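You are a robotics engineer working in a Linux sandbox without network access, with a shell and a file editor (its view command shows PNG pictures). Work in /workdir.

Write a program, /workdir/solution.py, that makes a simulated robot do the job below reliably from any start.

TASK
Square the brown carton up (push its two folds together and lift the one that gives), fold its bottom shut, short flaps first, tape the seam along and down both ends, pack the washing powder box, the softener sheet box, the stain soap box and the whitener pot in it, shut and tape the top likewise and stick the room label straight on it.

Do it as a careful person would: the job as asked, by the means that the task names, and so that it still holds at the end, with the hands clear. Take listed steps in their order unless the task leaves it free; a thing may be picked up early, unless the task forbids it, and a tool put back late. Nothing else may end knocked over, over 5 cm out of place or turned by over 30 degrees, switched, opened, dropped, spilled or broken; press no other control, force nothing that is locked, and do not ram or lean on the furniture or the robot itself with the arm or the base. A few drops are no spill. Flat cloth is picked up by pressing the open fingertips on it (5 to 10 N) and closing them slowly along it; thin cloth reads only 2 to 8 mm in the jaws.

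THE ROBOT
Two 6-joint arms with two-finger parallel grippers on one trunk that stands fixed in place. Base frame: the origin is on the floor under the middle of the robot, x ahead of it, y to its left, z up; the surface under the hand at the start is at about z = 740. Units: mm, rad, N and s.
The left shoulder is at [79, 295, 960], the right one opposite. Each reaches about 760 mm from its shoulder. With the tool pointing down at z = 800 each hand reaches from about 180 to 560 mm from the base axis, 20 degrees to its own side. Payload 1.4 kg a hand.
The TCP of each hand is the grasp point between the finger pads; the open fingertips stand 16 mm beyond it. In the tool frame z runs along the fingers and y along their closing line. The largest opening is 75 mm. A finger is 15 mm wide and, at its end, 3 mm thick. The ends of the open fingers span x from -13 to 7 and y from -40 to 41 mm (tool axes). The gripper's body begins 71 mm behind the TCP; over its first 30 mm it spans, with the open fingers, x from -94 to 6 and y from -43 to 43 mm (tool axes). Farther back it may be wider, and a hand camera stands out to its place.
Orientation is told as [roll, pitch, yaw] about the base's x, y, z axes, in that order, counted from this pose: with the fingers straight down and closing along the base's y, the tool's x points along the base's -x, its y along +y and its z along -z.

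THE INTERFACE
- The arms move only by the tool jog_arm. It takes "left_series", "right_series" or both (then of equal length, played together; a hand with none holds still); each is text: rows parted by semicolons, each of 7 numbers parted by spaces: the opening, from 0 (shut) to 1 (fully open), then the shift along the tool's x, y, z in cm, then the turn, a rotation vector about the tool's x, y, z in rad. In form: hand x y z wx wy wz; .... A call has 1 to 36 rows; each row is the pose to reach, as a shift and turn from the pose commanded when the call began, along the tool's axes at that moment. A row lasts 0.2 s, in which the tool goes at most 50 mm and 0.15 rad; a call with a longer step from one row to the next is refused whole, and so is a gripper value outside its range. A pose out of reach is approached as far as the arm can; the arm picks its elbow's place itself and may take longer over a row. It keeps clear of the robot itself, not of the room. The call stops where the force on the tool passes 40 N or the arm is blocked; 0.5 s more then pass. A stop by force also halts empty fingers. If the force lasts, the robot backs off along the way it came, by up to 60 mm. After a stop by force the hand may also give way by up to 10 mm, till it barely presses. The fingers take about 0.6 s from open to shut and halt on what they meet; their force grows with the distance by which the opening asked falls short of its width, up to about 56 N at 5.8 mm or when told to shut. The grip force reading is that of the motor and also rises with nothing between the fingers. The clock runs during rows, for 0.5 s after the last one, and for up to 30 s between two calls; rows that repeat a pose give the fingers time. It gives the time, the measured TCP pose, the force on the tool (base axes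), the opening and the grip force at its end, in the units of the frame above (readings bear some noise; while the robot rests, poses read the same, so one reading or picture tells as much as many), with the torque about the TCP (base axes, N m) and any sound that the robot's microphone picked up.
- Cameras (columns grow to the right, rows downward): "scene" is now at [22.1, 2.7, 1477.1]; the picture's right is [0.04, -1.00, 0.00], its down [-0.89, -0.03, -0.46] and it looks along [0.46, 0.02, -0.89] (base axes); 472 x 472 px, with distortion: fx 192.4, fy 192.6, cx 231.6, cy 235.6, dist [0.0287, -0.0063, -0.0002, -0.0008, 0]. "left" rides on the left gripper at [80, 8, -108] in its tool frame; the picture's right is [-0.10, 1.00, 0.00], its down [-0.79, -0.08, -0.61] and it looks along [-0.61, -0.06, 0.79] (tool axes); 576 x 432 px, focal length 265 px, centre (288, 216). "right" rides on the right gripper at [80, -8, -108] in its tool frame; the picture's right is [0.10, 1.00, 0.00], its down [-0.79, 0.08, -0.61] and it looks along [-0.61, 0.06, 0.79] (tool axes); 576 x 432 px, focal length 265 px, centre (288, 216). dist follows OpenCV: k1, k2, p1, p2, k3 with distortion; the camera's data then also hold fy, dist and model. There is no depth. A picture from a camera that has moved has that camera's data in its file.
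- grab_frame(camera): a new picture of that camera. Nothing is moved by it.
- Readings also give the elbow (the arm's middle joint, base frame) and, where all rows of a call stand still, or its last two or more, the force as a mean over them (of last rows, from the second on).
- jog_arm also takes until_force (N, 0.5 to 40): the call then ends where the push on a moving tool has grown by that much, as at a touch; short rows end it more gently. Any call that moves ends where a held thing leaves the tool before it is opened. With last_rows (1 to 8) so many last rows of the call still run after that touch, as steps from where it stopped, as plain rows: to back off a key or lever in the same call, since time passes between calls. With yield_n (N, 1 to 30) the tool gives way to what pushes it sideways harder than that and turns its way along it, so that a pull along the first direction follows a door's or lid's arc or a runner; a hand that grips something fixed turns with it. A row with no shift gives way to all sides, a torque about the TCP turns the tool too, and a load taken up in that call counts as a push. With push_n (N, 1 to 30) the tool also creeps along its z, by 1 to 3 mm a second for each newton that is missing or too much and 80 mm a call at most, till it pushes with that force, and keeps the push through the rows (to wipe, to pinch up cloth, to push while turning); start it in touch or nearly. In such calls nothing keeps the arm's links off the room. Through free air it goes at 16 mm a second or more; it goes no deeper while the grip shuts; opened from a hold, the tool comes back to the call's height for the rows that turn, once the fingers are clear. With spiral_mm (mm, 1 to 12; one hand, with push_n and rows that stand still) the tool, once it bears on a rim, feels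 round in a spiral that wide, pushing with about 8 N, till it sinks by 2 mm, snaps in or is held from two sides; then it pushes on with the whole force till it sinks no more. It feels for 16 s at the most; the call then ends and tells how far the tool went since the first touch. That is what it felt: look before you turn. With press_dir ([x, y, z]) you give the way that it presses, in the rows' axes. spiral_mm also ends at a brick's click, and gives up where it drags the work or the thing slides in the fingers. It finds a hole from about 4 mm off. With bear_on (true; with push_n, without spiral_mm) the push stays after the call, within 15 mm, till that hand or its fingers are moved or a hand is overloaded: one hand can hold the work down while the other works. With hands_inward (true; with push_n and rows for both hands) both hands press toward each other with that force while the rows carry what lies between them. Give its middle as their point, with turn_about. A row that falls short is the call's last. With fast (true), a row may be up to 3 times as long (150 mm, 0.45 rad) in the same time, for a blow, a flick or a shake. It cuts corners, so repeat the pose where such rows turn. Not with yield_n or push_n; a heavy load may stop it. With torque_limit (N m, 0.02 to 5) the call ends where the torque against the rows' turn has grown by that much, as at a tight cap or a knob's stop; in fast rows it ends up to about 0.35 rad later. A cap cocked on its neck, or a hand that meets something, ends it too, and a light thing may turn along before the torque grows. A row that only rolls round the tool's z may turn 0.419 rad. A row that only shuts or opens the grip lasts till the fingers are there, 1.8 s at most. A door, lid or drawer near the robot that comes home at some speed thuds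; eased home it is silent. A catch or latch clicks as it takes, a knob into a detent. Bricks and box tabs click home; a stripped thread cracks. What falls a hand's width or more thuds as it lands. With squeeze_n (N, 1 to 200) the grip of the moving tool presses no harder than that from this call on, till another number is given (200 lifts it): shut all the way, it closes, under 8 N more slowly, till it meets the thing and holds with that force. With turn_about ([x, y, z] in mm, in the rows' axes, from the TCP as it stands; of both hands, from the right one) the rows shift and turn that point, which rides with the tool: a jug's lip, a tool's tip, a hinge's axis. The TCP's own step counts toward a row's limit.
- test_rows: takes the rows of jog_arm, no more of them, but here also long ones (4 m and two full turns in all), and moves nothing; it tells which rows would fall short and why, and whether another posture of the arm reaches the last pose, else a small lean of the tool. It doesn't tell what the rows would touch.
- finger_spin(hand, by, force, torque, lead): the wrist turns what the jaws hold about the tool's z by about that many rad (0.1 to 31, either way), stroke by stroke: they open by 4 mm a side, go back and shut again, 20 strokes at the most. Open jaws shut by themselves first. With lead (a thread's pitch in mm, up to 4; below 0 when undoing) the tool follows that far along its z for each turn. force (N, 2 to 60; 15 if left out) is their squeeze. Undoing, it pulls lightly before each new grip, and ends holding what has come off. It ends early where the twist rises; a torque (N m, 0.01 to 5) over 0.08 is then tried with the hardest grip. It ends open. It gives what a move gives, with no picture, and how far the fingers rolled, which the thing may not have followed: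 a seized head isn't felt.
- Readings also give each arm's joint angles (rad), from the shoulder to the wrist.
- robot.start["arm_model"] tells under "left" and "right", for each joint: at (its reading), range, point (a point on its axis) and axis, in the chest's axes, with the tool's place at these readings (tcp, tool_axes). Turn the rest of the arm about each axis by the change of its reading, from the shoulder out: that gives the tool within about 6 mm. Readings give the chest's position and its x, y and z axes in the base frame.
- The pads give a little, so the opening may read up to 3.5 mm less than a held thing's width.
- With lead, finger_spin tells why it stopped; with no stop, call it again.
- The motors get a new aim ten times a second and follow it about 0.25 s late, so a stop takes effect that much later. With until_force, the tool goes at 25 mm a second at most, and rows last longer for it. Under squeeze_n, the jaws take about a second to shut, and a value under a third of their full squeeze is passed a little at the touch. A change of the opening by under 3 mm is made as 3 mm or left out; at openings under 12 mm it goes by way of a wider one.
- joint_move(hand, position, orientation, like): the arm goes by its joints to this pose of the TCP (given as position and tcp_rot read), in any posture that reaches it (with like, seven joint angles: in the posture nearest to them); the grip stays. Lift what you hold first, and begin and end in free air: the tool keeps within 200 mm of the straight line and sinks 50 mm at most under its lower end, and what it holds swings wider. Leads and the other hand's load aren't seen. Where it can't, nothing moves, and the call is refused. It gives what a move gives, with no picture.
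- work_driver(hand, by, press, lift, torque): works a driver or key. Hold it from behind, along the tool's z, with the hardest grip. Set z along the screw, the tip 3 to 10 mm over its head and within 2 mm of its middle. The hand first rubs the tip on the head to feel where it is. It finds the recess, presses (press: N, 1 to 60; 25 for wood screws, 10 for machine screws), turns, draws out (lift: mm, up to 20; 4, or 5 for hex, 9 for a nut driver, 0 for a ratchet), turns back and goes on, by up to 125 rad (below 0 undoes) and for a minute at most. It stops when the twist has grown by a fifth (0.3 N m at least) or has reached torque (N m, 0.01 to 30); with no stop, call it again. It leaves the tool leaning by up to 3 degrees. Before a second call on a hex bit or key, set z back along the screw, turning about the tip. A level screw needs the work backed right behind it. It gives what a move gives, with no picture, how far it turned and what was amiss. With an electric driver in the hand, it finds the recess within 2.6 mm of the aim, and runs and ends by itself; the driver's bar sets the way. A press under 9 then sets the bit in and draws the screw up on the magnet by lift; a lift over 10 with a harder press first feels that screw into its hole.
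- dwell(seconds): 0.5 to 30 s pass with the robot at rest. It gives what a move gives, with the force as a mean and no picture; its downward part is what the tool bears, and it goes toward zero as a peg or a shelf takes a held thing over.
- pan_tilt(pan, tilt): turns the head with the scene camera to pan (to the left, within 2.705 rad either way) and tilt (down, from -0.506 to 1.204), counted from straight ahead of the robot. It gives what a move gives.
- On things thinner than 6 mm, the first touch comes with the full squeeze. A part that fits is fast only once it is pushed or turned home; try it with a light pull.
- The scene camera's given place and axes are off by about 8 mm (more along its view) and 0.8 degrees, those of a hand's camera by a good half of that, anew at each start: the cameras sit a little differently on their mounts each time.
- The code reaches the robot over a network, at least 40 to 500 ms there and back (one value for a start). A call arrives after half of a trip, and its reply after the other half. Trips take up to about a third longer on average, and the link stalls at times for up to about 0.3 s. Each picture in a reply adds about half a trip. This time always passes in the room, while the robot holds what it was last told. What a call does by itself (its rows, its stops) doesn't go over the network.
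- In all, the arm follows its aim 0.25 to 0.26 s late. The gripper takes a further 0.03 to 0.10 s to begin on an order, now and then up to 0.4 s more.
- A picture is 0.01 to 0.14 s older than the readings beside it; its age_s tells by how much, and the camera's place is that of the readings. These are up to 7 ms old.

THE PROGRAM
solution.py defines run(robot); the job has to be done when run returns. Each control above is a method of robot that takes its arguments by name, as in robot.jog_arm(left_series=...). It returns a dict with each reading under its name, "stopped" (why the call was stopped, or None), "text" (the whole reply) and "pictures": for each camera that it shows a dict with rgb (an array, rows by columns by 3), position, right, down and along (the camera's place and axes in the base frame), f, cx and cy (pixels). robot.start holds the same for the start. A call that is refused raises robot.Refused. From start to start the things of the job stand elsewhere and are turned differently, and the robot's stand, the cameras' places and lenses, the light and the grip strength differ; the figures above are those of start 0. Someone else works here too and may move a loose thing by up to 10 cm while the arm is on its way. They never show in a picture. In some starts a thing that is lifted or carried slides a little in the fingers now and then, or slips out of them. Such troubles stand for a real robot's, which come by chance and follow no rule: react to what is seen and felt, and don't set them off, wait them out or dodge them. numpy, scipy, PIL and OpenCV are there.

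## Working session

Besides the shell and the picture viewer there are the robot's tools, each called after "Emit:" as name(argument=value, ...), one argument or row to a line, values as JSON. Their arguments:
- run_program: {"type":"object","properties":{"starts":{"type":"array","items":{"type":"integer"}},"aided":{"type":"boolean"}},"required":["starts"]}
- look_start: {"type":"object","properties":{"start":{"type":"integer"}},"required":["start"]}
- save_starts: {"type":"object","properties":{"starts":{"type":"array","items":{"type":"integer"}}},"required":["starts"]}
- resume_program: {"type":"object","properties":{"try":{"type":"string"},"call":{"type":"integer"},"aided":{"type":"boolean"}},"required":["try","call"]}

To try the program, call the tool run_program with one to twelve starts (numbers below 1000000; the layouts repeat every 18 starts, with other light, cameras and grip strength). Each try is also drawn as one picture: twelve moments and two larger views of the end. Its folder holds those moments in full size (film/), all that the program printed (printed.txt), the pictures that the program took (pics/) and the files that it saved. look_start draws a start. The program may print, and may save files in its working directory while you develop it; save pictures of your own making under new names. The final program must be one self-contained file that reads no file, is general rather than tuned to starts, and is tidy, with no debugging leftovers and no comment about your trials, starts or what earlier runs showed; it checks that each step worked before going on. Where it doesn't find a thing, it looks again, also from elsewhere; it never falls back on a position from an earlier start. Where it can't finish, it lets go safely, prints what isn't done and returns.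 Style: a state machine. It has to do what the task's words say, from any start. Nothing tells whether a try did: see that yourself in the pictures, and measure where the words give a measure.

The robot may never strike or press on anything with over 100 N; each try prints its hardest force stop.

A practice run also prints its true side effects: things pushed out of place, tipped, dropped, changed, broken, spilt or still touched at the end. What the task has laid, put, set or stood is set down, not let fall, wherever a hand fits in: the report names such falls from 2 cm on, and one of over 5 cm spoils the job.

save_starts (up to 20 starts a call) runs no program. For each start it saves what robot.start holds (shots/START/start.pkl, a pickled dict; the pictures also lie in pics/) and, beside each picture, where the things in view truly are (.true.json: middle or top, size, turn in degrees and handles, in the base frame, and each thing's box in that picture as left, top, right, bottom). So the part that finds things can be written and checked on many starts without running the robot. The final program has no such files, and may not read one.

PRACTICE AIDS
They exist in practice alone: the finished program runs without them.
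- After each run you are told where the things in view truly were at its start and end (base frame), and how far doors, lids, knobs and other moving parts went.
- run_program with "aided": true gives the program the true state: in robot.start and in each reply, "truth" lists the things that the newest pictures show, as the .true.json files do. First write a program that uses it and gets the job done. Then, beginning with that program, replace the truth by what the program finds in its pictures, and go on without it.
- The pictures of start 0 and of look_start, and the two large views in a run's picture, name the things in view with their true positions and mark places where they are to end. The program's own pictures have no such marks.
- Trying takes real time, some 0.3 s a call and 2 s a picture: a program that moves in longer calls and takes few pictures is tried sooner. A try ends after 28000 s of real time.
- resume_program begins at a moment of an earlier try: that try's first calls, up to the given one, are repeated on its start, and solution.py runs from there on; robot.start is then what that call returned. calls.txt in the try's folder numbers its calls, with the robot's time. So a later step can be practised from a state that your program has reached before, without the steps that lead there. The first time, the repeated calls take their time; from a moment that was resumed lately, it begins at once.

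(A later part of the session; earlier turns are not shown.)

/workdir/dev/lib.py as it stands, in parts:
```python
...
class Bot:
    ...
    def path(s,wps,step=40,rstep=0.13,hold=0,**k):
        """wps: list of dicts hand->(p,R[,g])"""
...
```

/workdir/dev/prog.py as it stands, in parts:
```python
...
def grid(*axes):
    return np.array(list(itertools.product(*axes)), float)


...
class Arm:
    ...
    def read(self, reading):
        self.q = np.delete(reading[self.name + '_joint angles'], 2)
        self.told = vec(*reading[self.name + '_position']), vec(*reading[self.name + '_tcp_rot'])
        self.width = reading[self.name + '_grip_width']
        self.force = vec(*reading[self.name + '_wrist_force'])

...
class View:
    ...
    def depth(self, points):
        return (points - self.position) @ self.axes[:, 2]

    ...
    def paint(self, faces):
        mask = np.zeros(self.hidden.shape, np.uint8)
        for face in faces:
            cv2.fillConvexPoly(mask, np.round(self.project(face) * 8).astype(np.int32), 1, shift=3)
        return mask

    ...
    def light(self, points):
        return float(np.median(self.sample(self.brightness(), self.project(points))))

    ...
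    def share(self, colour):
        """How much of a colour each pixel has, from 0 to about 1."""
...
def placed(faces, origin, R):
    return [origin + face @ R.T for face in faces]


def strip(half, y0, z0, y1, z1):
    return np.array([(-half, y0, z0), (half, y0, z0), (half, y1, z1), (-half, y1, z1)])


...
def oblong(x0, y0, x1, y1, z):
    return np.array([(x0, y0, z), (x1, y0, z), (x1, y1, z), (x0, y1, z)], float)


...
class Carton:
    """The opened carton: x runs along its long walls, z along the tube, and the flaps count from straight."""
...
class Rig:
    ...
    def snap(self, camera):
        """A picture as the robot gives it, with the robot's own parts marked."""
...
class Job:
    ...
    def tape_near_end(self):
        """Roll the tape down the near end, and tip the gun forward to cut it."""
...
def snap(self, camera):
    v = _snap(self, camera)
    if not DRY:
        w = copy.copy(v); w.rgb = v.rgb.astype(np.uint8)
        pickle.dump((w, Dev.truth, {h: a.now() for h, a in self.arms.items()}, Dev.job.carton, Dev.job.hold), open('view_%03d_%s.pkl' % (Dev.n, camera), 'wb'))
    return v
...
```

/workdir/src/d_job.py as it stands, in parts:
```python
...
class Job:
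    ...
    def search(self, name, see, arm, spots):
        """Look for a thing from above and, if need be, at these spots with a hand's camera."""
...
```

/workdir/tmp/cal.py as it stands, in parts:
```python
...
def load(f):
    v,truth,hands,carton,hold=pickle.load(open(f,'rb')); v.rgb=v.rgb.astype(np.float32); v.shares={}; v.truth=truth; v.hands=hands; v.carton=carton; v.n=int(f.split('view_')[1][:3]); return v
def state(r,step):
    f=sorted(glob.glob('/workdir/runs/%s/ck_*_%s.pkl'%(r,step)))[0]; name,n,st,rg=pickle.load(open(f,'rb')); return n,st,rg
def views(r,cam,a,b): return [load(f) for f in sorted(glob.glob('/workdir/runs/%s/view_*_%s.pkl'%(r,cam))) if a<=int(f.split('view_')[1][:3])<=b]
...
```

```bash
cd /workdir && python - <<'EOF'
import sys,re,glob
for f in sorted(glob.glob('runs/12[12]_start*')):
  t=open(f+'/log.txt').read()
  for m in re.finditer(r'== \d+ tape_near_end(.*?)(?=\n== |\Z)',t,re.S):
    o=[];snap=''
    for l in m.group(1).split('\n'):
        if 'heard' in l: snap=l.split('heard:')[1].strip("'] ")
        g=re.search(r'G\[(\S+)\] b(\d+).* f\[(\S+)\] true\[(\S+)\]',l)
        if g: 
            o.append('%s b%s%s'%(g.group(4).split(',')[2],g.group(2),' '+snap.upper().replace(', ','+') if snap else '')); snap=''
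    print(f[5:].replace('start',''),'T' if ',790)' in m.group(1) else 'B',' | '.join(o[3:]))
EOF
```

```text
121_18 B -17 b36 | -17 b37 | -14 b37 | -13 b37 RIP | 18 b33 RIP | 12 b29 SNAP
121_20 B -16 b36 | -15 b37 | -1 b37 | 18 b29 SNAP | 11 b28
121_25 B -15 b36 | -19 b36 | -14 b37 RIP | -12 b36 | -25 b36 RIP | -37 b36 | -42 b37 RIP | -49 b37 | -49 b39 | -50 b44 | -55 b48 SNAP | -63 b50 | 45 b65
121_26 B -13 b36 | -12 b37 RIP | -7 b38 | -17 b37 | -36 b38 RIP | -43 b38 RIP | -45 b38 | -48 b40 | -48 b45 | -49 b49 SNAP | -58 b49 | 52 b64
121_29 B -28 b35 | -33 b36 | -30 b36 | -19 b35 | -21 b35 RIP | -39 b35 | -49 b36 RIP | -53 b36 | -58 b35 | -59 b38 | -60 b43 | -60 b47 SNAP | -57 b49 | 43 b64
121_29 T -20 b36 | -20 b36 | -19 b36 RIP | -18 b36 | -33 b36 RIP | -41 b36 | -46 b36 RIP | -53 b36 | -52 b39 | -50 b44 | -53 b48 SNAP | -61 b49 | 50 b64
121_30 B -22 b36 | -24 b36 | -21 b36 | -20 b36 RIP | -29 b35 RIP | -44 b35 RIP | -48 b36 | -52 b36 | -54 b38 | -56 b43 | -58 b47 SNAP | -66 b50 | 43 b64
121_31 B -27 b37 | -22 b36 | -16 b36 | -15 b36 RIP | -34 b36 RIP | -42 b37 RIP | -47 b37 | -53 b37 | -55 b39 | -53 b44 | -54 b49 SNAP | -58 b50 | 46 b64
122_22 B -37 b36 | -29 b36 | -23 b37 RIP | -21 b37 | -34 b37 | -44 b37 | -49 b37 | -51 b39 | -49 b44 | -49 b48 SNAP | -64 b50 | 50 b64
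122_22 T -31 b36 | -33 b37 RIP | -31 b37 | -43 b37 | -45 b38 RIP | -56 b38 SNAP+RIP | -64 b37 | 49 b65 SNAP
122_24 B -41 b36 RIP | -32 b36 | -35 b37 | -23 b37 | -32 b36 | -49 b36 RIP | -50 b37 | -52 b37 | -51 b39 | -52 b45 | -52 b49 SNAP | -52 b49 | 48 b64
122_24 T -30 b36 | -31 b37 RIP | -28 b37 | -44 b37 | -44 b37 RIP | -50 b38 | -52 b40 | -52 b45 SNAP | -58 b45 | 50 b65
122_26 B -30 b37 | -33 b37 | -28 b37 | -28 b38 RIP | -20 b37 RIP | -24 b37 RIP | -38 b37 | -42 b38 RIP | -45 b38 | -49 b40 | -49 b44 | -50 b49 SNAP | -61 b49 | 47 b64
122_26 T -31 b36 RIP | -35 b37 | -30 b37 | -42 b37 | -44 b38 | -53 b38 RIP | -56 b40 SNAP+RIP | -54 b41 | 46 b65 SNAP
122_28 B -34 b36 | -31 b36 | -31 b37 RIP | -21 b37 | -29 b36 | -40 b36 | -42 b37 | -47 b37 | -46 b39 | -47 b43 | -51 b48 SNAP | -62 b50 | 47 b65
122_28 T -31 b35 | -26 b36 | -28 b36 | -32 b36 RIP | -31 b36 | -43 b36 | -45 b37 RIP | -54 b36 | -57 b39 SNAP+RIP | -53 b40 | 45 b65 SNAP
122_32 B -38 b36 | -34 b36 | -26 b36 RIP | -26 b36 | -42 b36 RIP | -46 b36 | -49 b36 | -51 b39 | -51 b44 | -51 b48 SNAP | -57 b50 | 47 b64
```

```bash
cd /workdir && sed -n 1,135p src/b_see.py
```

```text
# ---------------------------------------------------------------- pictures

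# Colours are log(red / green) and log(blue / green), counted from the table's grey.
BROWN, RED, ORANGE = (0.21, -0.28), (0.78, -0.06), (0.56, -0.51)
BLUE, PINK, YELLOW, GREEN, TEAL = (-0.4, 0.5), (0.45, 0.25), (0.17, -1.3), (-0.75, -0.52), (-0.3, 0.0)
CARD_FACE, PRINTED, PAPER = 'lit card', 'lit, with white print', 'paper'


class View:
    """A picture with its camera; hidden marks the pixels in which the robot sees itself."""

    def __init__(self, picture):
        self.rgb = picture['rgb'].astype(np.float32)
        self.position = vec(*picture['position'])
        self.axes = np.column_stack([picture['right'], picture['down'], picture['along']])
        self.focal = vec(picture['f'], picture.get('fy', picture['f']))
        self.middle = vec(picture['cx'], picture['cy'])
        self.dist = vec(*picture.get('dist', np.zeros(5)))
        self.from_above = self.position[2] > 1400
        self.hidden = np.zeros(self.rgb.shape[:2], np.uint8)
        self.white = np.full(3, 150.0)
        self.shares = {}

    def posed(self, position, axes):
        view = copy.copy(self)
        view.position, view.axes = position, axes
        return view

    def nudged(self, by):
        """With the camera shifted (mm) and turned (mrad) along its own axes."""
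        return self.posed(self.position + self.axes @ by[:3], self.axes @ from_rotvec(by[3:] / 1000))

    def depth(self, points):
        return (points - self.position) @ self.axes[:, 2]

    def project(self, points):
        local = (np.atleast_2d(points) - self.position) @ self.axes
        x, y = (local[:, :2] / np.maximum(local[:, 2:], 5)).T
        if self.dist.any():
            k1, k2, p1, p2, _ = self.dist
            r2 = np.minimum(x * x + y * y, 4)
            gain = 1 + k1 * r2 + k2 * r2 * r2
            x, y = (x * gain + 2 * p1 * x * y + p2 * (r2 + 2 * x * x),
                    y * gain + p1 * (r2 + 2 * y * y) + 2 * p2 * x * y)
        return self.middle + self.focal * np.column_stack([x, y])

    def on_level(self, pixels, z):
        """Where the rays through these pixels meet the height z."""
        flat = ((np.atleast_2d(pixels) - self.middle) / self.focal).reshape(-1, 1, 2)
        flat = cv2.undistortPoints(flat, np.eye(3), self.dist).reshape(-1, 2)
        rays = np.column_stack([flat, np.ones(len(flat))]) @ self.axes.T
        return self.position + rays * (z - self.position[2]) / np.minimum(rays[:, 2:], -1e-3)

    def paint(self, faces):
        mask = np.zeros(self.hidden.shape, np.uint8)
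        for face in faces:
            cv2.fillConvexPoly(mask, np.round(self.project(face) * 8).astype(np.int32), 1, shift=3)
        return mask

    def hide(self, solids, margin):
        for points in solids:
            points = points[self.depth(points) > 15]
            if len(points) > 2:
                cv2.fillConvexPoly(self.hidden, cv2.convexHull(self.project(points).astype(np.int32)), 1)
        self.hidden = cv2.dilate(self.hidden, np.ones((2 * margin + 1,) * 2, np.uint8))

    def sample(self, image, pixels, outside=0.0):
        return map_coordinates(image, [pixels[..., 1], pixels[..., 0]], order=1, cval=outside, output=np.float32)

    def sees(self, points):
        return (self.sample(self.hidden, self.project(points), 1) < 0.01) & (self.depth(points) > 15)

    def table_colours(self):
        points = grid(range(230, 700, 10), range(-450, 450, 10), [TABLE])
        pixels = self.project(points[self.sees(points)]).astype(int)
        return self.rgb[pixels[:, 1], pixels[:, 0]]

    def chroma(self):
        logs = np.log(self.rgb / self.white.astype(np.float32) + 0.05)
        return logs[..., ::2] - logs[..., 1:2]

    def brightness(self):
        return (self.rgb / self.white.astype(np.float32)).mean(2)

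    def light(self, points):
        return float(np.median(self.sample(self.brightness(), self.project(points))))

    def likeness(self, colour, slack):
        chroma, strength = self.chroma(), norm(colour)
        along = chroma @ vec(*colour) / strength
        across = np.abs(chroma @ vec(-colour[1], colour[0])) / strength
        share = np.clip(along / strength, 0, 1) * np.clip(2 - across / (0.04 + slack * np.abs(along)), 0, 1)
        return share * np.clip(6.5 - 3 * along / strength, 0, 1) if colour == BROWN else share

    def share(self, colour):
        """How much of a colour each pixel has, from 0 to about 1."""
        if colour not in self.shares:
            if colour == CARD_FACE:
                share = self.share(BROWN) * np.minimum(self.brightness(), 1)
            elif colour == PAPER:
                share = np.clip((self.rgb[..., 2] / self.white[2] - 0.65) / 0.7, 0, 1)
            elif colour[0] == PRINTED:
                share, light = self.likeness(colour[1], 0.4), (self.rgb / self.white).max(2)
                share = share * np.clip(2.5 * light / np.percentile(np.r_[light[share > 0.8], 1], 70) - 1, 0, 1)
                share = np.clip(np.maximum(1.3 * share, (self.brightness() - 1.05) / 0.35), 0, 1)
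            else:
                share = self.likeness(colour, 0.25)
            self.shares[colour] = share.astype(np.float32)
        return self.shares[colour]

    def patches(self, colour, z, least):
        """The patches of a colour that cover at least so many mm2 at height z, as points on that level."""
        mask = ((self.share(colour) > 0.6) & (self.hidden == 0)).astype(np.uint8)
        count, labels, stats, _ = cv2.connectedComponentsWithStats(mask, connectivity=4)
        found = []
        for label in np.nonzero(stats[1:, cv2.CC_STAT_AREA] >= 12)[0] + 1:
            points = self.on_level(np.argwhere(labels == label)[:, ::-1].astype(float), z)
            middle = points.mean(0)
            area = cv2.contourArea(cv2.convexHull(points[:, :2].astype(np.float32)))
            if area >= least and 120 < middle[0] < 800 and abs(middle[1]) < 650:
                found.append((area, points))
        return [points for _, points in sorted(found, key=lambda item: -item[0])]


def table_grey(views):
    """The colour that the bare table has in these pictures of one camera."""
    colours = np.vstack([view.table_colours() for view in views])
    colours = colours[(colours.mean(1) > 80) & (colours.mean(1) < 225)]
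    chroma = np.log(colours[:, ::2] + 1) - np.log(colours[:, 1:2] + 1)
    centre = vec(-0.06, 0.03)
    for radius in (0.2, 0.15, 0.08, 0.05, 0.04):
        near = np.linalg.norm(chroma - centre, axis=1) < radius
        centre = chroma[near].mean(0)
    return np.median(colours[near], axis=0)
```

```bash
cd /workdir && sed -n 215,276p src/b_see.py; sed -n 318,408p src/b_see.py; cat tmp/cal.py
```

```text
def best_overlap(scene, candidates):
    """The candidate whose faces cover most of their colour and least else."""
    def gain(x):
        total = 0.0
        for view, faces, colour in scene(x):
            inside = (view.paint(faces) > view.hidden)
            total += (view.share(colour)[inside] - 0.5).sum() / view.focal[0] ** 2
        return total
    return max(candidates, key=gain)


def fingertips(views):
    """The pixels of the two open fingertips, which stay dark in all pictures of one hand's camera."""
    brightest = np.max([view.rgb.mean(2) for view in views], axis=0)
    tips = []
    for left in (175, 321):
        window = brightest[150:225, left:left + 80]
        dark = window < (np.percentile(window, 70) + np.percentile(window, 4)) / 2
        labels = cv2.connectedComponents(dark.astype(np.uint8))[1]
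        rows, columns = np.nonzero(labels == np.bincount(labels[-1], dark[-1]).argmax())
        tips.append((left + columns[rows <= rows.min() + 3].mean(), 150 + rows.min()))
    return np.array(tips)


# ---------------------------------------------------------------- shapes

LONG, SHORT, HEIGHT, FLAP, CARD = 220.0, 150.0, 96.0, 75.0, 3.3
NEAR, FAR, RIGHT, LEFT = range(4)


def placed(faces, origin, R):
    return [origin + face @ R.T for face in faces]


def strip(half, y0, z0, y1, z1):
    return np.array([(-half, y0, z0), (half, y0, z0), (half, y1, z1), (-half, y1, z1)])


FLAT_TOP = [strip(120, 182.5, 7.5, 36, 12.5), strip(123.5, 36, 12.5, -184, 12.5)]


def flat_faces(x, y, yaw):
    """The upper side of the flat carton; its short wall lies on the left."""
    return placed(FLAT_TOP, vec(x, y, TABLE), rz(yaw))


def disc(centre, radius, z):
    return np.array([centre + (radius * cos(a), radius * sin(a), z) for a in range(0, 360, 15)])


def oblong(x0, y0, x1, y1, z):
    return np.array([(x0, y0, z), (x1, y0, z), (x1, y1, z), (x0, y1, z)], float)


def prism(top, depth):
    bottom = top - depth * UP
    return [top, bottom] + [np.array([top[i - 1], top[i], bottom[i], bottom[i - 1]]) for i in range(len(top))]


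# The gun's x runs from its handle towards its roller, its z across the tape.


def feeder_block(label, overhang=0):
    return Block(label.at(vec(23 - overhang / 2, 0, -37)), label.R, vec(54 + overhang / 2, 56, 38))


@dataclass(frozen=True)
class Good:
    """A thing to be packed: its length, width and height, and the y and z of its foot's place in the carton."""
    name: str
    colour: tuple
    size: tuple
    seat: tuple

    @property
    def round(self):
        return self.size[0] == self.size[1]

    def top(self):
        x, y, z = vec(*self.size) / 2
        return disc(np.zeros(3), x, z) if self.round else oblong(-x, -y, x, y, z)

    def corners(self):
        return np.vstack([self.top(), self.top() * (1, 1, -1)])

    def lying(self, x, y, yaw):
        return Aim(vec(x, y, TABLE + 4 + self.size[2] / 2), rz(yaw))


GOODS = (Good('washing powder box', BLUE, (100, 52, 32), (35, 0)),
         Good('softener sheet box', PINK, (95, 50, 26), (-33, 0)),
         Good('stain soap box', YELLOW, (72, 46, 26), (-33, 26)),
         Good('whitener pot', GREEN, (51, 51, 40), (34, 32)))


@dataclass
class Carton:
    """The opened carton: x runs along its long walls, z along the tube, and the flaps count from straight."""
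    centre: np.ndarray
    R: np.ndarray
    corner: float = 90.0
    upper: tuple = (0, 0, 0, 0)
    lower: tuple = (0, 0, 0, 0)

    @property
    def yaw(self):
        return heading(self.R[:, 1]) - 90

    def at(self, x, y, z):
        return self.centre + self.R @ vec(x, y, z)

    def wall(self, index):
        """The middle of a wall, its outward normal and its half length along it, in the carton's axes."""
        along = vec(sin(self.corner), cos(self.corner), 0)
        sign = 1 if index in (FAR, LEFT) else -1
        if index in (NEAR, FAR):
            return sign * along * LONG / 2, sign * EX, EY * SHORT / 2
        return sign * EY * SHORT / 2, sign * np.cross(UP, along), along * LONG / 2

    def faces(self):
        faces = []
        for index in range(4):
            middle, normal, half = self.wall(index)
            rise = UP * HEIGHT / 2
            middle = middle + normal * CARD / 2
            faces.append(np.array([middle - half - rise, middle + half - rise, middle + half + rise,
                                   middle - half + rise]))
            for sign, angle in ((1, self.upper[index]), (-1, self.lower[index])):
                hinge = middle + sign * (rise + UP * CARD * sin(angle) * (index in (RIGHT, LEFT)))
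                end = hinge + FLAP * (sign * UP * cos(angle) - normal * sin(angle))
                faces.append(np.array([hinge - half, hinge + half, end + half, end - half]))
        return placed(faces, self.centre, self.R)

    def roof(self):
        """The level faces on top, which catch the light."""
        faces = self.faces()
        top = max(face[:, 2].max() for face in faces)
        return [face for face in faces if face[:, 2].min() > top - 28]

    def panels(self):
        blocks = []
        for a, b, _, d in self.faces():
            R = np.column_stack([unit(b - a), unit(d - a), unit(np.cross(b - a, d - a))])
            blocks.append(Block((b + d) / 2, R, vec(norm(b - a) / 2, norm(d - a) / 2, 1)))
        return blocks

    def bulk(self):
        points = (np.vstack(self.faces()) - self.centre) @ self.R
        low, high = points.min(0), points.max(0)
        return Block(self.centre + self.R @ (low + high) / 2, self.R, (high - low) / 2)

import sys,pickle,os,glob,re; sys.path.insert(0,'/workdir/dev'); os.chdir('/tmp'); sys.dont_write_bytecode=True
import prog; from prog import *
prog.LOG=open('/dev/null','w')
def load(f):
    v,truth,hands,carton,hold=pickle.load(open(f,'rb')); v.rgb=v.rgb.astype(np.float32); v.shares={}; v.truth=truth; v.hands=hands; v.carton=carton; v.n=int(f.split('view_')[1][:3]); return v
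def state(r,step):
    f=sorted(glob.glob('/workdir/runs/%s/ck_*_%s.pkl'%(r,step)))[0]; name,n,st,rg=pickle.load(open(f,'rb')); return n,st,rg
def views(r,cam,a,b): return [load(f) for f in sorted(glob.glob('/workdir/runs/%s/view_*_%s.pkl'%(r,cam))) if a<=int(f.split('view_')[1][:3])<=b]
def draw(view,faces,col=(0,255,0)):
    im=np.ascontiguousarray(view.rgb[...,::-1].astype(np.uint8))
    for q in faces: cv2.polylines(im,[np.int32(view.project(q)*8)],True,col,1,cv2.LINE_AA,3)
    return im
```

```bash
cd /workdir && cat > tmp/ins.py <<'EOF'
import sys; sys.path.insert(0,'/workdir/tmp'); from cal import *
for r in sorted(glob.glob('/workdir/runs/12[12]_start*')):
    r=r.split('/')[-1]; cks=sorted(glob.glob('/workdir/runs/%s/ck_*.pkl'%r)); names=[(int(f.split('ck_')[1][:3]),f.split('ck_')[1][4:-4]) for f in cks]
    out=[]
    for (a,n),(b,n2),f in zip(names,names[1:],cks[1:]):
        if n in('stow_good','bend_near_flap_out') and n2 in ('pick_good','shut_top'):
            st=pickle.load(open(f,'rb'))[2]; C=st['carton']; v=views(r,'left',a,b)[-1]; s=views(r,'scene',a,b)[-1]
            o=[]
            for w in (v,s):
                mouth=w.paint([placed([oblong(-110,-75,110,75,HEIGHT/2+20)],C.centre,C.R)[0]])>w.hidden
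                d=w.depth(C.centre[None])[0]/w.focal[0]
                o.append(' '.join('%4d'%((w.share(g.colour)[mouth]>0.6).sum()*d*d) for g in GOODS))
            out.append('   %d: %s | %s'%(len(st['packed']),*o))
    if out: print(r); print('\n'.join(out))
EOF
python tmp/ins.py
```

```text
121_start25
   4: 1190  723  251  747 | 1206  395 1529 1425
121_start26
   4: 1209  254  284  519 | 1257  543 1630 1172
121_start29
   4: 1214  821  327 1088 |  727  536  813 1177
121_start30
   4: 1049  780  462  783 |  986  454  256 1026
121_start31
   4: 1392  789  181 1231 |  972  611  972 1361
122_start22
   4: 1244  731  348 1217 |  773  425 1063 1295
122_start24
   4:  892 1124  346  833 | 1350  580 1309 1309
122_start26
   4: 1181  720  180  624 | 1162  708  486 1215
122_start28
   4:  952   97  146 1144 | 1055    0 1037 1252
122_start32
   4: 1104  300  335  818 | 1404  756 1701 1269
```

```bash
cd /workdir && ls runs/122_start22/ | grep -v "fit_\|\.sig" | tr '\n' ' ' | cut -c1-1800; df -h /workdir | tail -1
```

```text
calls.txt ck_006_survey.pkl ck_009_calibrate.pkl ck_035_survey.pkl ck_038_place_flat.pkl ck_047_calibrate.pkl ck_079_survey.pkl ck_082_slide_gun_aside.pkl ck_096_survey.pkl ck_099_place_flat.pkl ck_107_open_carton.pkl ck_131_take_tube.pkl ck_136_stand_up.pkl ck_138_square_up.pkl ck_148_fold_short_flaps.pkl ck_195_fold_long_flaps.pkl ck_211_take_gun.pkl ck_220_tape_far_end.pkl ck_240_tape_seam.pkl ck_269_tape_near_end.pkl ck_286_lay_gun_down.pkl ck_293_tip_over.pkl ck_315_turn_upright.pkl ck_322_bend_near_flap_out.pkl ck_340_pick_good.pkl ck_352_stow_good.pkl ck_364_pick_good.pkl ck_373_stow_good.pkl ck_385_pick_good.pkl ck_394_stow_good.pkl ck_407_pick_good.pkl ck_416_stow_good.pkl ck_428_shut_top.pkl ck_437_fold_short_top_flaps.pkl ck_483_fold_long_top_flaps.pkl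 ck_518_take_gun.pkl ck_528_tape_far_end.pkl ck_547_tape_seam.pkl ck_577_tape_near_end.pkl ck_590_lay_gun_down.pkl ck_596_return_gun.pkl ck_607_take_label.pkl ck_621_stick_label.pkl ck_641_press_label.pkl data.pkl film film.png log.txt marks.txt pics printed.txt prog.py solution.py view_006_scene.pkl view_008_scene.pkl view_009_scene.pkl view_012_left.pkl view_014_left.pkl view_016_left.pkl view_018_left.pkl view_020_left.pkl view_024_right.pkl view_026_right.pkl view_028_right.pkl view_030_right.pkl view_032_right.pkl view_035_scene.pkl view_037_scene.pkl view_038_scene.pkl view_047_scene.pkl view_049_left.pkl view_051_left.pkl view_053_left.pkl view_055_left.pkl view_057_left.pkl view_059_left.pkl view_061_left.pkl view_065_right.pkl view_067_right.pkl view_069_right.pkl view_071_right.pkl view_073_right.pkl view_075_right.pkl view_077_right.pkl view_079_scene.pkl view_081_scene.pkl view_082_scene.pkl view_084_scene.pkl view_086_right.pkl view_098_scene.pkl view_099_scene.pkl view_107_scene.pkl view_132_scene.
/dev/vda        252G  7.0G   75G   9% /
```

```bash
cd /workdir && sed -i "s/f.split('ck_')\[1\]\[:3\]/f.split('\/ck_')[1][:3]/; s/f.split('ck_')\[1\]\[4:-4\]/f.split('\/ck_')[1][4:-4]/" tmp/ins.py && python tmp/ins.py | tr '\n' ' ' | sed 's/12[12]_start/\n&/g; s/  */ /g'
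```

```text
121_start25 0: 0 0 0 0 | 0 0 20 0 1: 2608 0 0 0 | 3143 0 10 0 2: 2579 3094 0 0 | 2695 3669 20 0 3: 2554 732 214 0 | 2730 354 1490 0 4: 1190 723 251 747 | 1206 395 1529 1425 
121_start26 0: 0 0 0 0 | 0 0 0 0 1: 2708 0 0 0 | 2695 0 0 0 2: 2765 2210 0 0 | 2866 3931 10 0 3: 2749 292 273 0 | 3014 564 1597 0 4: 1209 254 284 519 | 1257 543 1630 1172 
121_start29 0: 0 0 1 0 | 0 0 0 0 1: 2874 1 0 0 | 2546 0 0 0 2: 2817 3200 0 0 | 2558 3440 0 0 3: 2844 850 327 0 | 2558 484 898 0 4: 1214 821 327 1088 | 727 536 813 1177 
121_start30 0: 0 0 0 0 | 0 0 0 0 1: 2649 0 0 0 | 2655 0 0 0 2: 2558 3161 0 0 | 2632 3522 0 0 3: 2410 840 432 0 | 2567 434 236 0 4: 1049 780 462 783 | 986 454 256 1026 
121_start31 0: 0 0 0 0 | 0 0 13 0 1: 3044 0 0 0 | 2799 0 0 0 2: 2999 3156 0 0 | 2833 3388 0 0 3: 2945 829 185 0 | 2817 596 985 0 4: 1392 789 181 1231 | 972 611 972 1361 
122_start22 0: 0 0 5 0 | 0 0 38 0 1: 2995 0 0 0 | 2723 0 38 0 2: 3016 3140 0 0 | 2703 3186 173 0 3: 3023 786 347 0 | 2606 463 1119 0 4: 1244 731 348 1217 | 773 425 1063 1295 
122_start24 0: 0 0 0 0 | 0 0 27 0 1: 2292 0 0 0 | 3105 0 40 0 2: 2220 2361 0 0 | 3075 3593 0 0 3: 1957 1205 410 0 | 2936 1033 1644 0 4: 892 1124 346 833 | 1350 580 1309 1309 
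122_start26 0: 0 0 0 0 | 0 0 0 0 1: 2827 0 0 0 | 2923 0 0 0 2: 2710 3024 0 0 | 2830 3664 0 0 3: 2689 741 190 0 | 2883 654 475 0 4: 1181 720 180 624 | 1162 708 486 1215 
122_start28 0: 0 0 0 0 | 0 0 0 0 1: 2541 0 0 0 | 2745 0 18 0 2: 1937 1397 0 0 | 2659 3730 17 0 3: 2278 122 135 0 | 2676 0 1052 0 4: 952 97 146 1144 | 1055 0 1037 1252 
122_start32 0: 0 0 0 0 | 0 0 0 0 1: 2664 0 0 0 | 2752 0 0 0 2: 2520 2128 0 0 | 2633 3768 0 0 3: 2493 326 298 0 | 2890 675 1593 0 4: 1104 300 335 818 | 1404 756 1701 1269 
```

```bash
cd /workdir && sed -i "s/\[mouth\]>0.6/[mouth]>0.42/; s/for g in GOODS))/for g in GOODS[2:]))/" tmp/ins.py && python tmp/ins.py | tr '\n' ' ' | sed 's/12[12]_start/\n&/g; s/  */ /g'; cat > tmp/tip.py <<'EOF'
import sys; sys.path.insert(0,'/workdir/tmp'); from cal import *
prog.fit_outlines=prog._fit
class J(Job):
    def __init__(s): s.packed=[]
j=J()
def mouth_dark(v,C):
    pts=C.centre+grid((-60,0,60),(-35,0,35),[HEIGHT/2+5])@C.R.T
    return v.light(pts)
for r in ('122_start22','122_start24','122_start26','122_start28','122_start32','121_start30','121_start31'):
    n0,st,rg=state(r,'tip_over'); n1,s1,_=state(r,'turn_upright'); n2,s2,_=state(r,'bend_near_flap_out')
    V=views(r,'scene',n0+1,n1); V=[V[0],V[-1],views(r,'scene',n1+1,n2)[-1]]
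    x,y=st['spot'][:2]
    H=[Carton(vec(x,y,STANDING),LEVEL,upper=(90,)*4),Carton(vec(430,y,TABLE+113),ry(-90),lower=(90,)*4),Carton(vec(420,y,TABLE+LID),LEVEL,lower=(90,)*4)]
    o=[]
    for v in V:
        q=[]
        for h in H:
            c,f=prog._see(j,[v],h,(20,20,10,.01),grid(range(-90,121,30),range(-60,61,30),(-15,0,15),[0])); q.append('%.2f'%(f.matched/f.expected))
        o.append(' '.join(q))
    print(r,' | '.join(o))
EOF
python tmp/tip.py
```

```text
121_start25 0: 35 0 | 93 0 1: 11 0 | 93 0 2: 3 0 | 72 0 3: 1725 0 | 2741 0 4: 1926 1731 | 2673 1924 
121_start26 0: 0 0 | 0 0 1: 0 0 | 10 0 2: 0 0 | 21 0 3: 1459 0 | 2791 0 4: 1514 1588 | 2824 1747 
121_start29 0: 62 0 | 0 0 1: 12 0 | 17 0 2: 5 0 | 0 0 3: 2422 0 | 2627 0 4: 2179 1932 | 2544 1869 
121_start30 0: 12 0 | 0 0 1: 0 0 | 0 0 2: 0 0 | 0 0 3: 2430 0 | 1718 0 4: 2126 1819 | 1816 1796 
121_start31 0: 22 0 | 27 0 1: 1 0 | 41 0 2: 0 0 | 55 0 3: 1827 0 | 2553 0 4: 2013 1961 | 2597 1916 
122_start22 0: 45 0 | 135 0 1: 29 0 | 96 0 2: 12 0 | 328 0 3: 1792 0 | 2915 0 4: 1640 1998 | 2803 1875 
122_start24 0: 1 0 | 163 0 1: 0 0 | 81 0 2: 0 0 | 13 0 3: 1465 0 | 2827 0 4: 1410 1803 | 2862 1917 
122_start26 0: 6 0 | 42 0 1: 1 0 | 31 0 2: 0 0 | 10 0 3: 2227 0 | 2165 0 4: 2090 1686 | 2145 1817 
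122_start28 0: 7 0 | 18 0 1: 0 0 | 36 0 2: 0 0 | 35 0 3: 1010 0 | 2408 0 4: 999 1838 | 2200 1842 
122_start32 0: 33 0 | 0 0 1: 18 0 | 0 0 2: 3 0 | 0 0 3: 1362 0 | 3187 0 4: 1442 1818 | 3160 1823 122_start22 0.66 0.52 0.73 | 0.46 0.73 0.60 | 0.55 0.51 0.89
122_start24 0.61 0.48 0.84 | 0.37 0.59 0.41 | 0.72 0.44 0.90
122_start26 0.63 0.43 0.64 | 0.44 0.54 0.58 | 0.71 0.44 0.82
122_start28 0.78 0.45 0.75 | 0.47 0.72 0.57 | 0.69 0.49 0.90
122_start32 0.63 0.59 0.75 | 0.38 0.65 0.58 | 0.67 0.49 0.74
121_start30 0.76 0.52 0.75 | 0.34 0.68 0.61 | 0.65 0.46 0.75
121_start31 0.66 0.52 0.74 | 0.40 0.74 0.59 | 0.66 0.55 0.77
```

```bash
cd /workdir && python - <<'EOF'
s=open('tmp/tip.py').read()
s=s[:s.index("        q=[]")]+'''        G=grid(range(-90,121,30),range(-60,61,30),(-15,0,15),[0])
        c,f=prog._see(j,[v],H[1],(20,20,10,.01),G)
        mouth, top = (c.centre + grid(*axes) @ c.R.T for axes in (((65, 80), (-40, 0, 40), [HEIGHT / 2 + FLAP]), ([LONG / 2], (-50, 50), (0, 50, 100))))
        u,g=prog._see(j,[v],H[2],(20,20,10,.01),G)
        o.append('%.2f m%.2f t%.2f  u %.2f %.2f'%(f.matched/f.expected,v.light(mouth),v.light(top),g.matched/g.expected,v.light(u.centre+grid((-60,0,60),(-45,0,45),[HEIGHT/2+FLAP])@u.R.T)))
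    print(r,' | '.join(o))
'''
open('tmp/tip.py','w').write(s)
EOF
python tmp/tip.py
```

```text
122_start22 0.52 m1.06 t1.09  u 0.73 1.10 | 0.73 m0.06 t1.11  u 0.60 1.08 | 0.51 m0.64 t0.42  u 0.89 0.27
122_start24 0.48 m1.10 t1.11  u 0.84 1.11 | 0.59 m0.05 t1.13  u 0.41 1.13 | 0.44 m0.79 t0.46  u 0.90 0.29
122_start26 0.43 m1.12 t1.11  u 0.64 1.12 | 0.54 m0.08 t1.12  u 0.58 1.12 | 0.44 m0.68 t0.41  u 0.82 0.30
122_start28 0.45 m1.07 t1.09  u 0.75 1.08 | 0.72 m0.08 t1.08  u 0.57 1.09 | 0.49 m0.67 t0.40  u 0.90 0.24
122_start32 0.59 m1.07 t1.10  u 0.75 1.10 | 0.65 m0.06 t1.12  u 0.58 1.12 | 0.49 m0.69 t0.46  u 0.74 0.25
121_start30 0.52 m1.08 t1.10  u 0.75 1.10 | 0.68 m0.11 t1.12  u 0.61 1.10 | 0.46 m0.74 t0.50  u 0.75 0.32
121_start31 0.52 m1.09 t1.11  u 0.74 1.11 | 0.74 m0.14 t1.14  u 0.59 1.10 | 0.55 m0.66 t0.38  u 0.77 0.27
```

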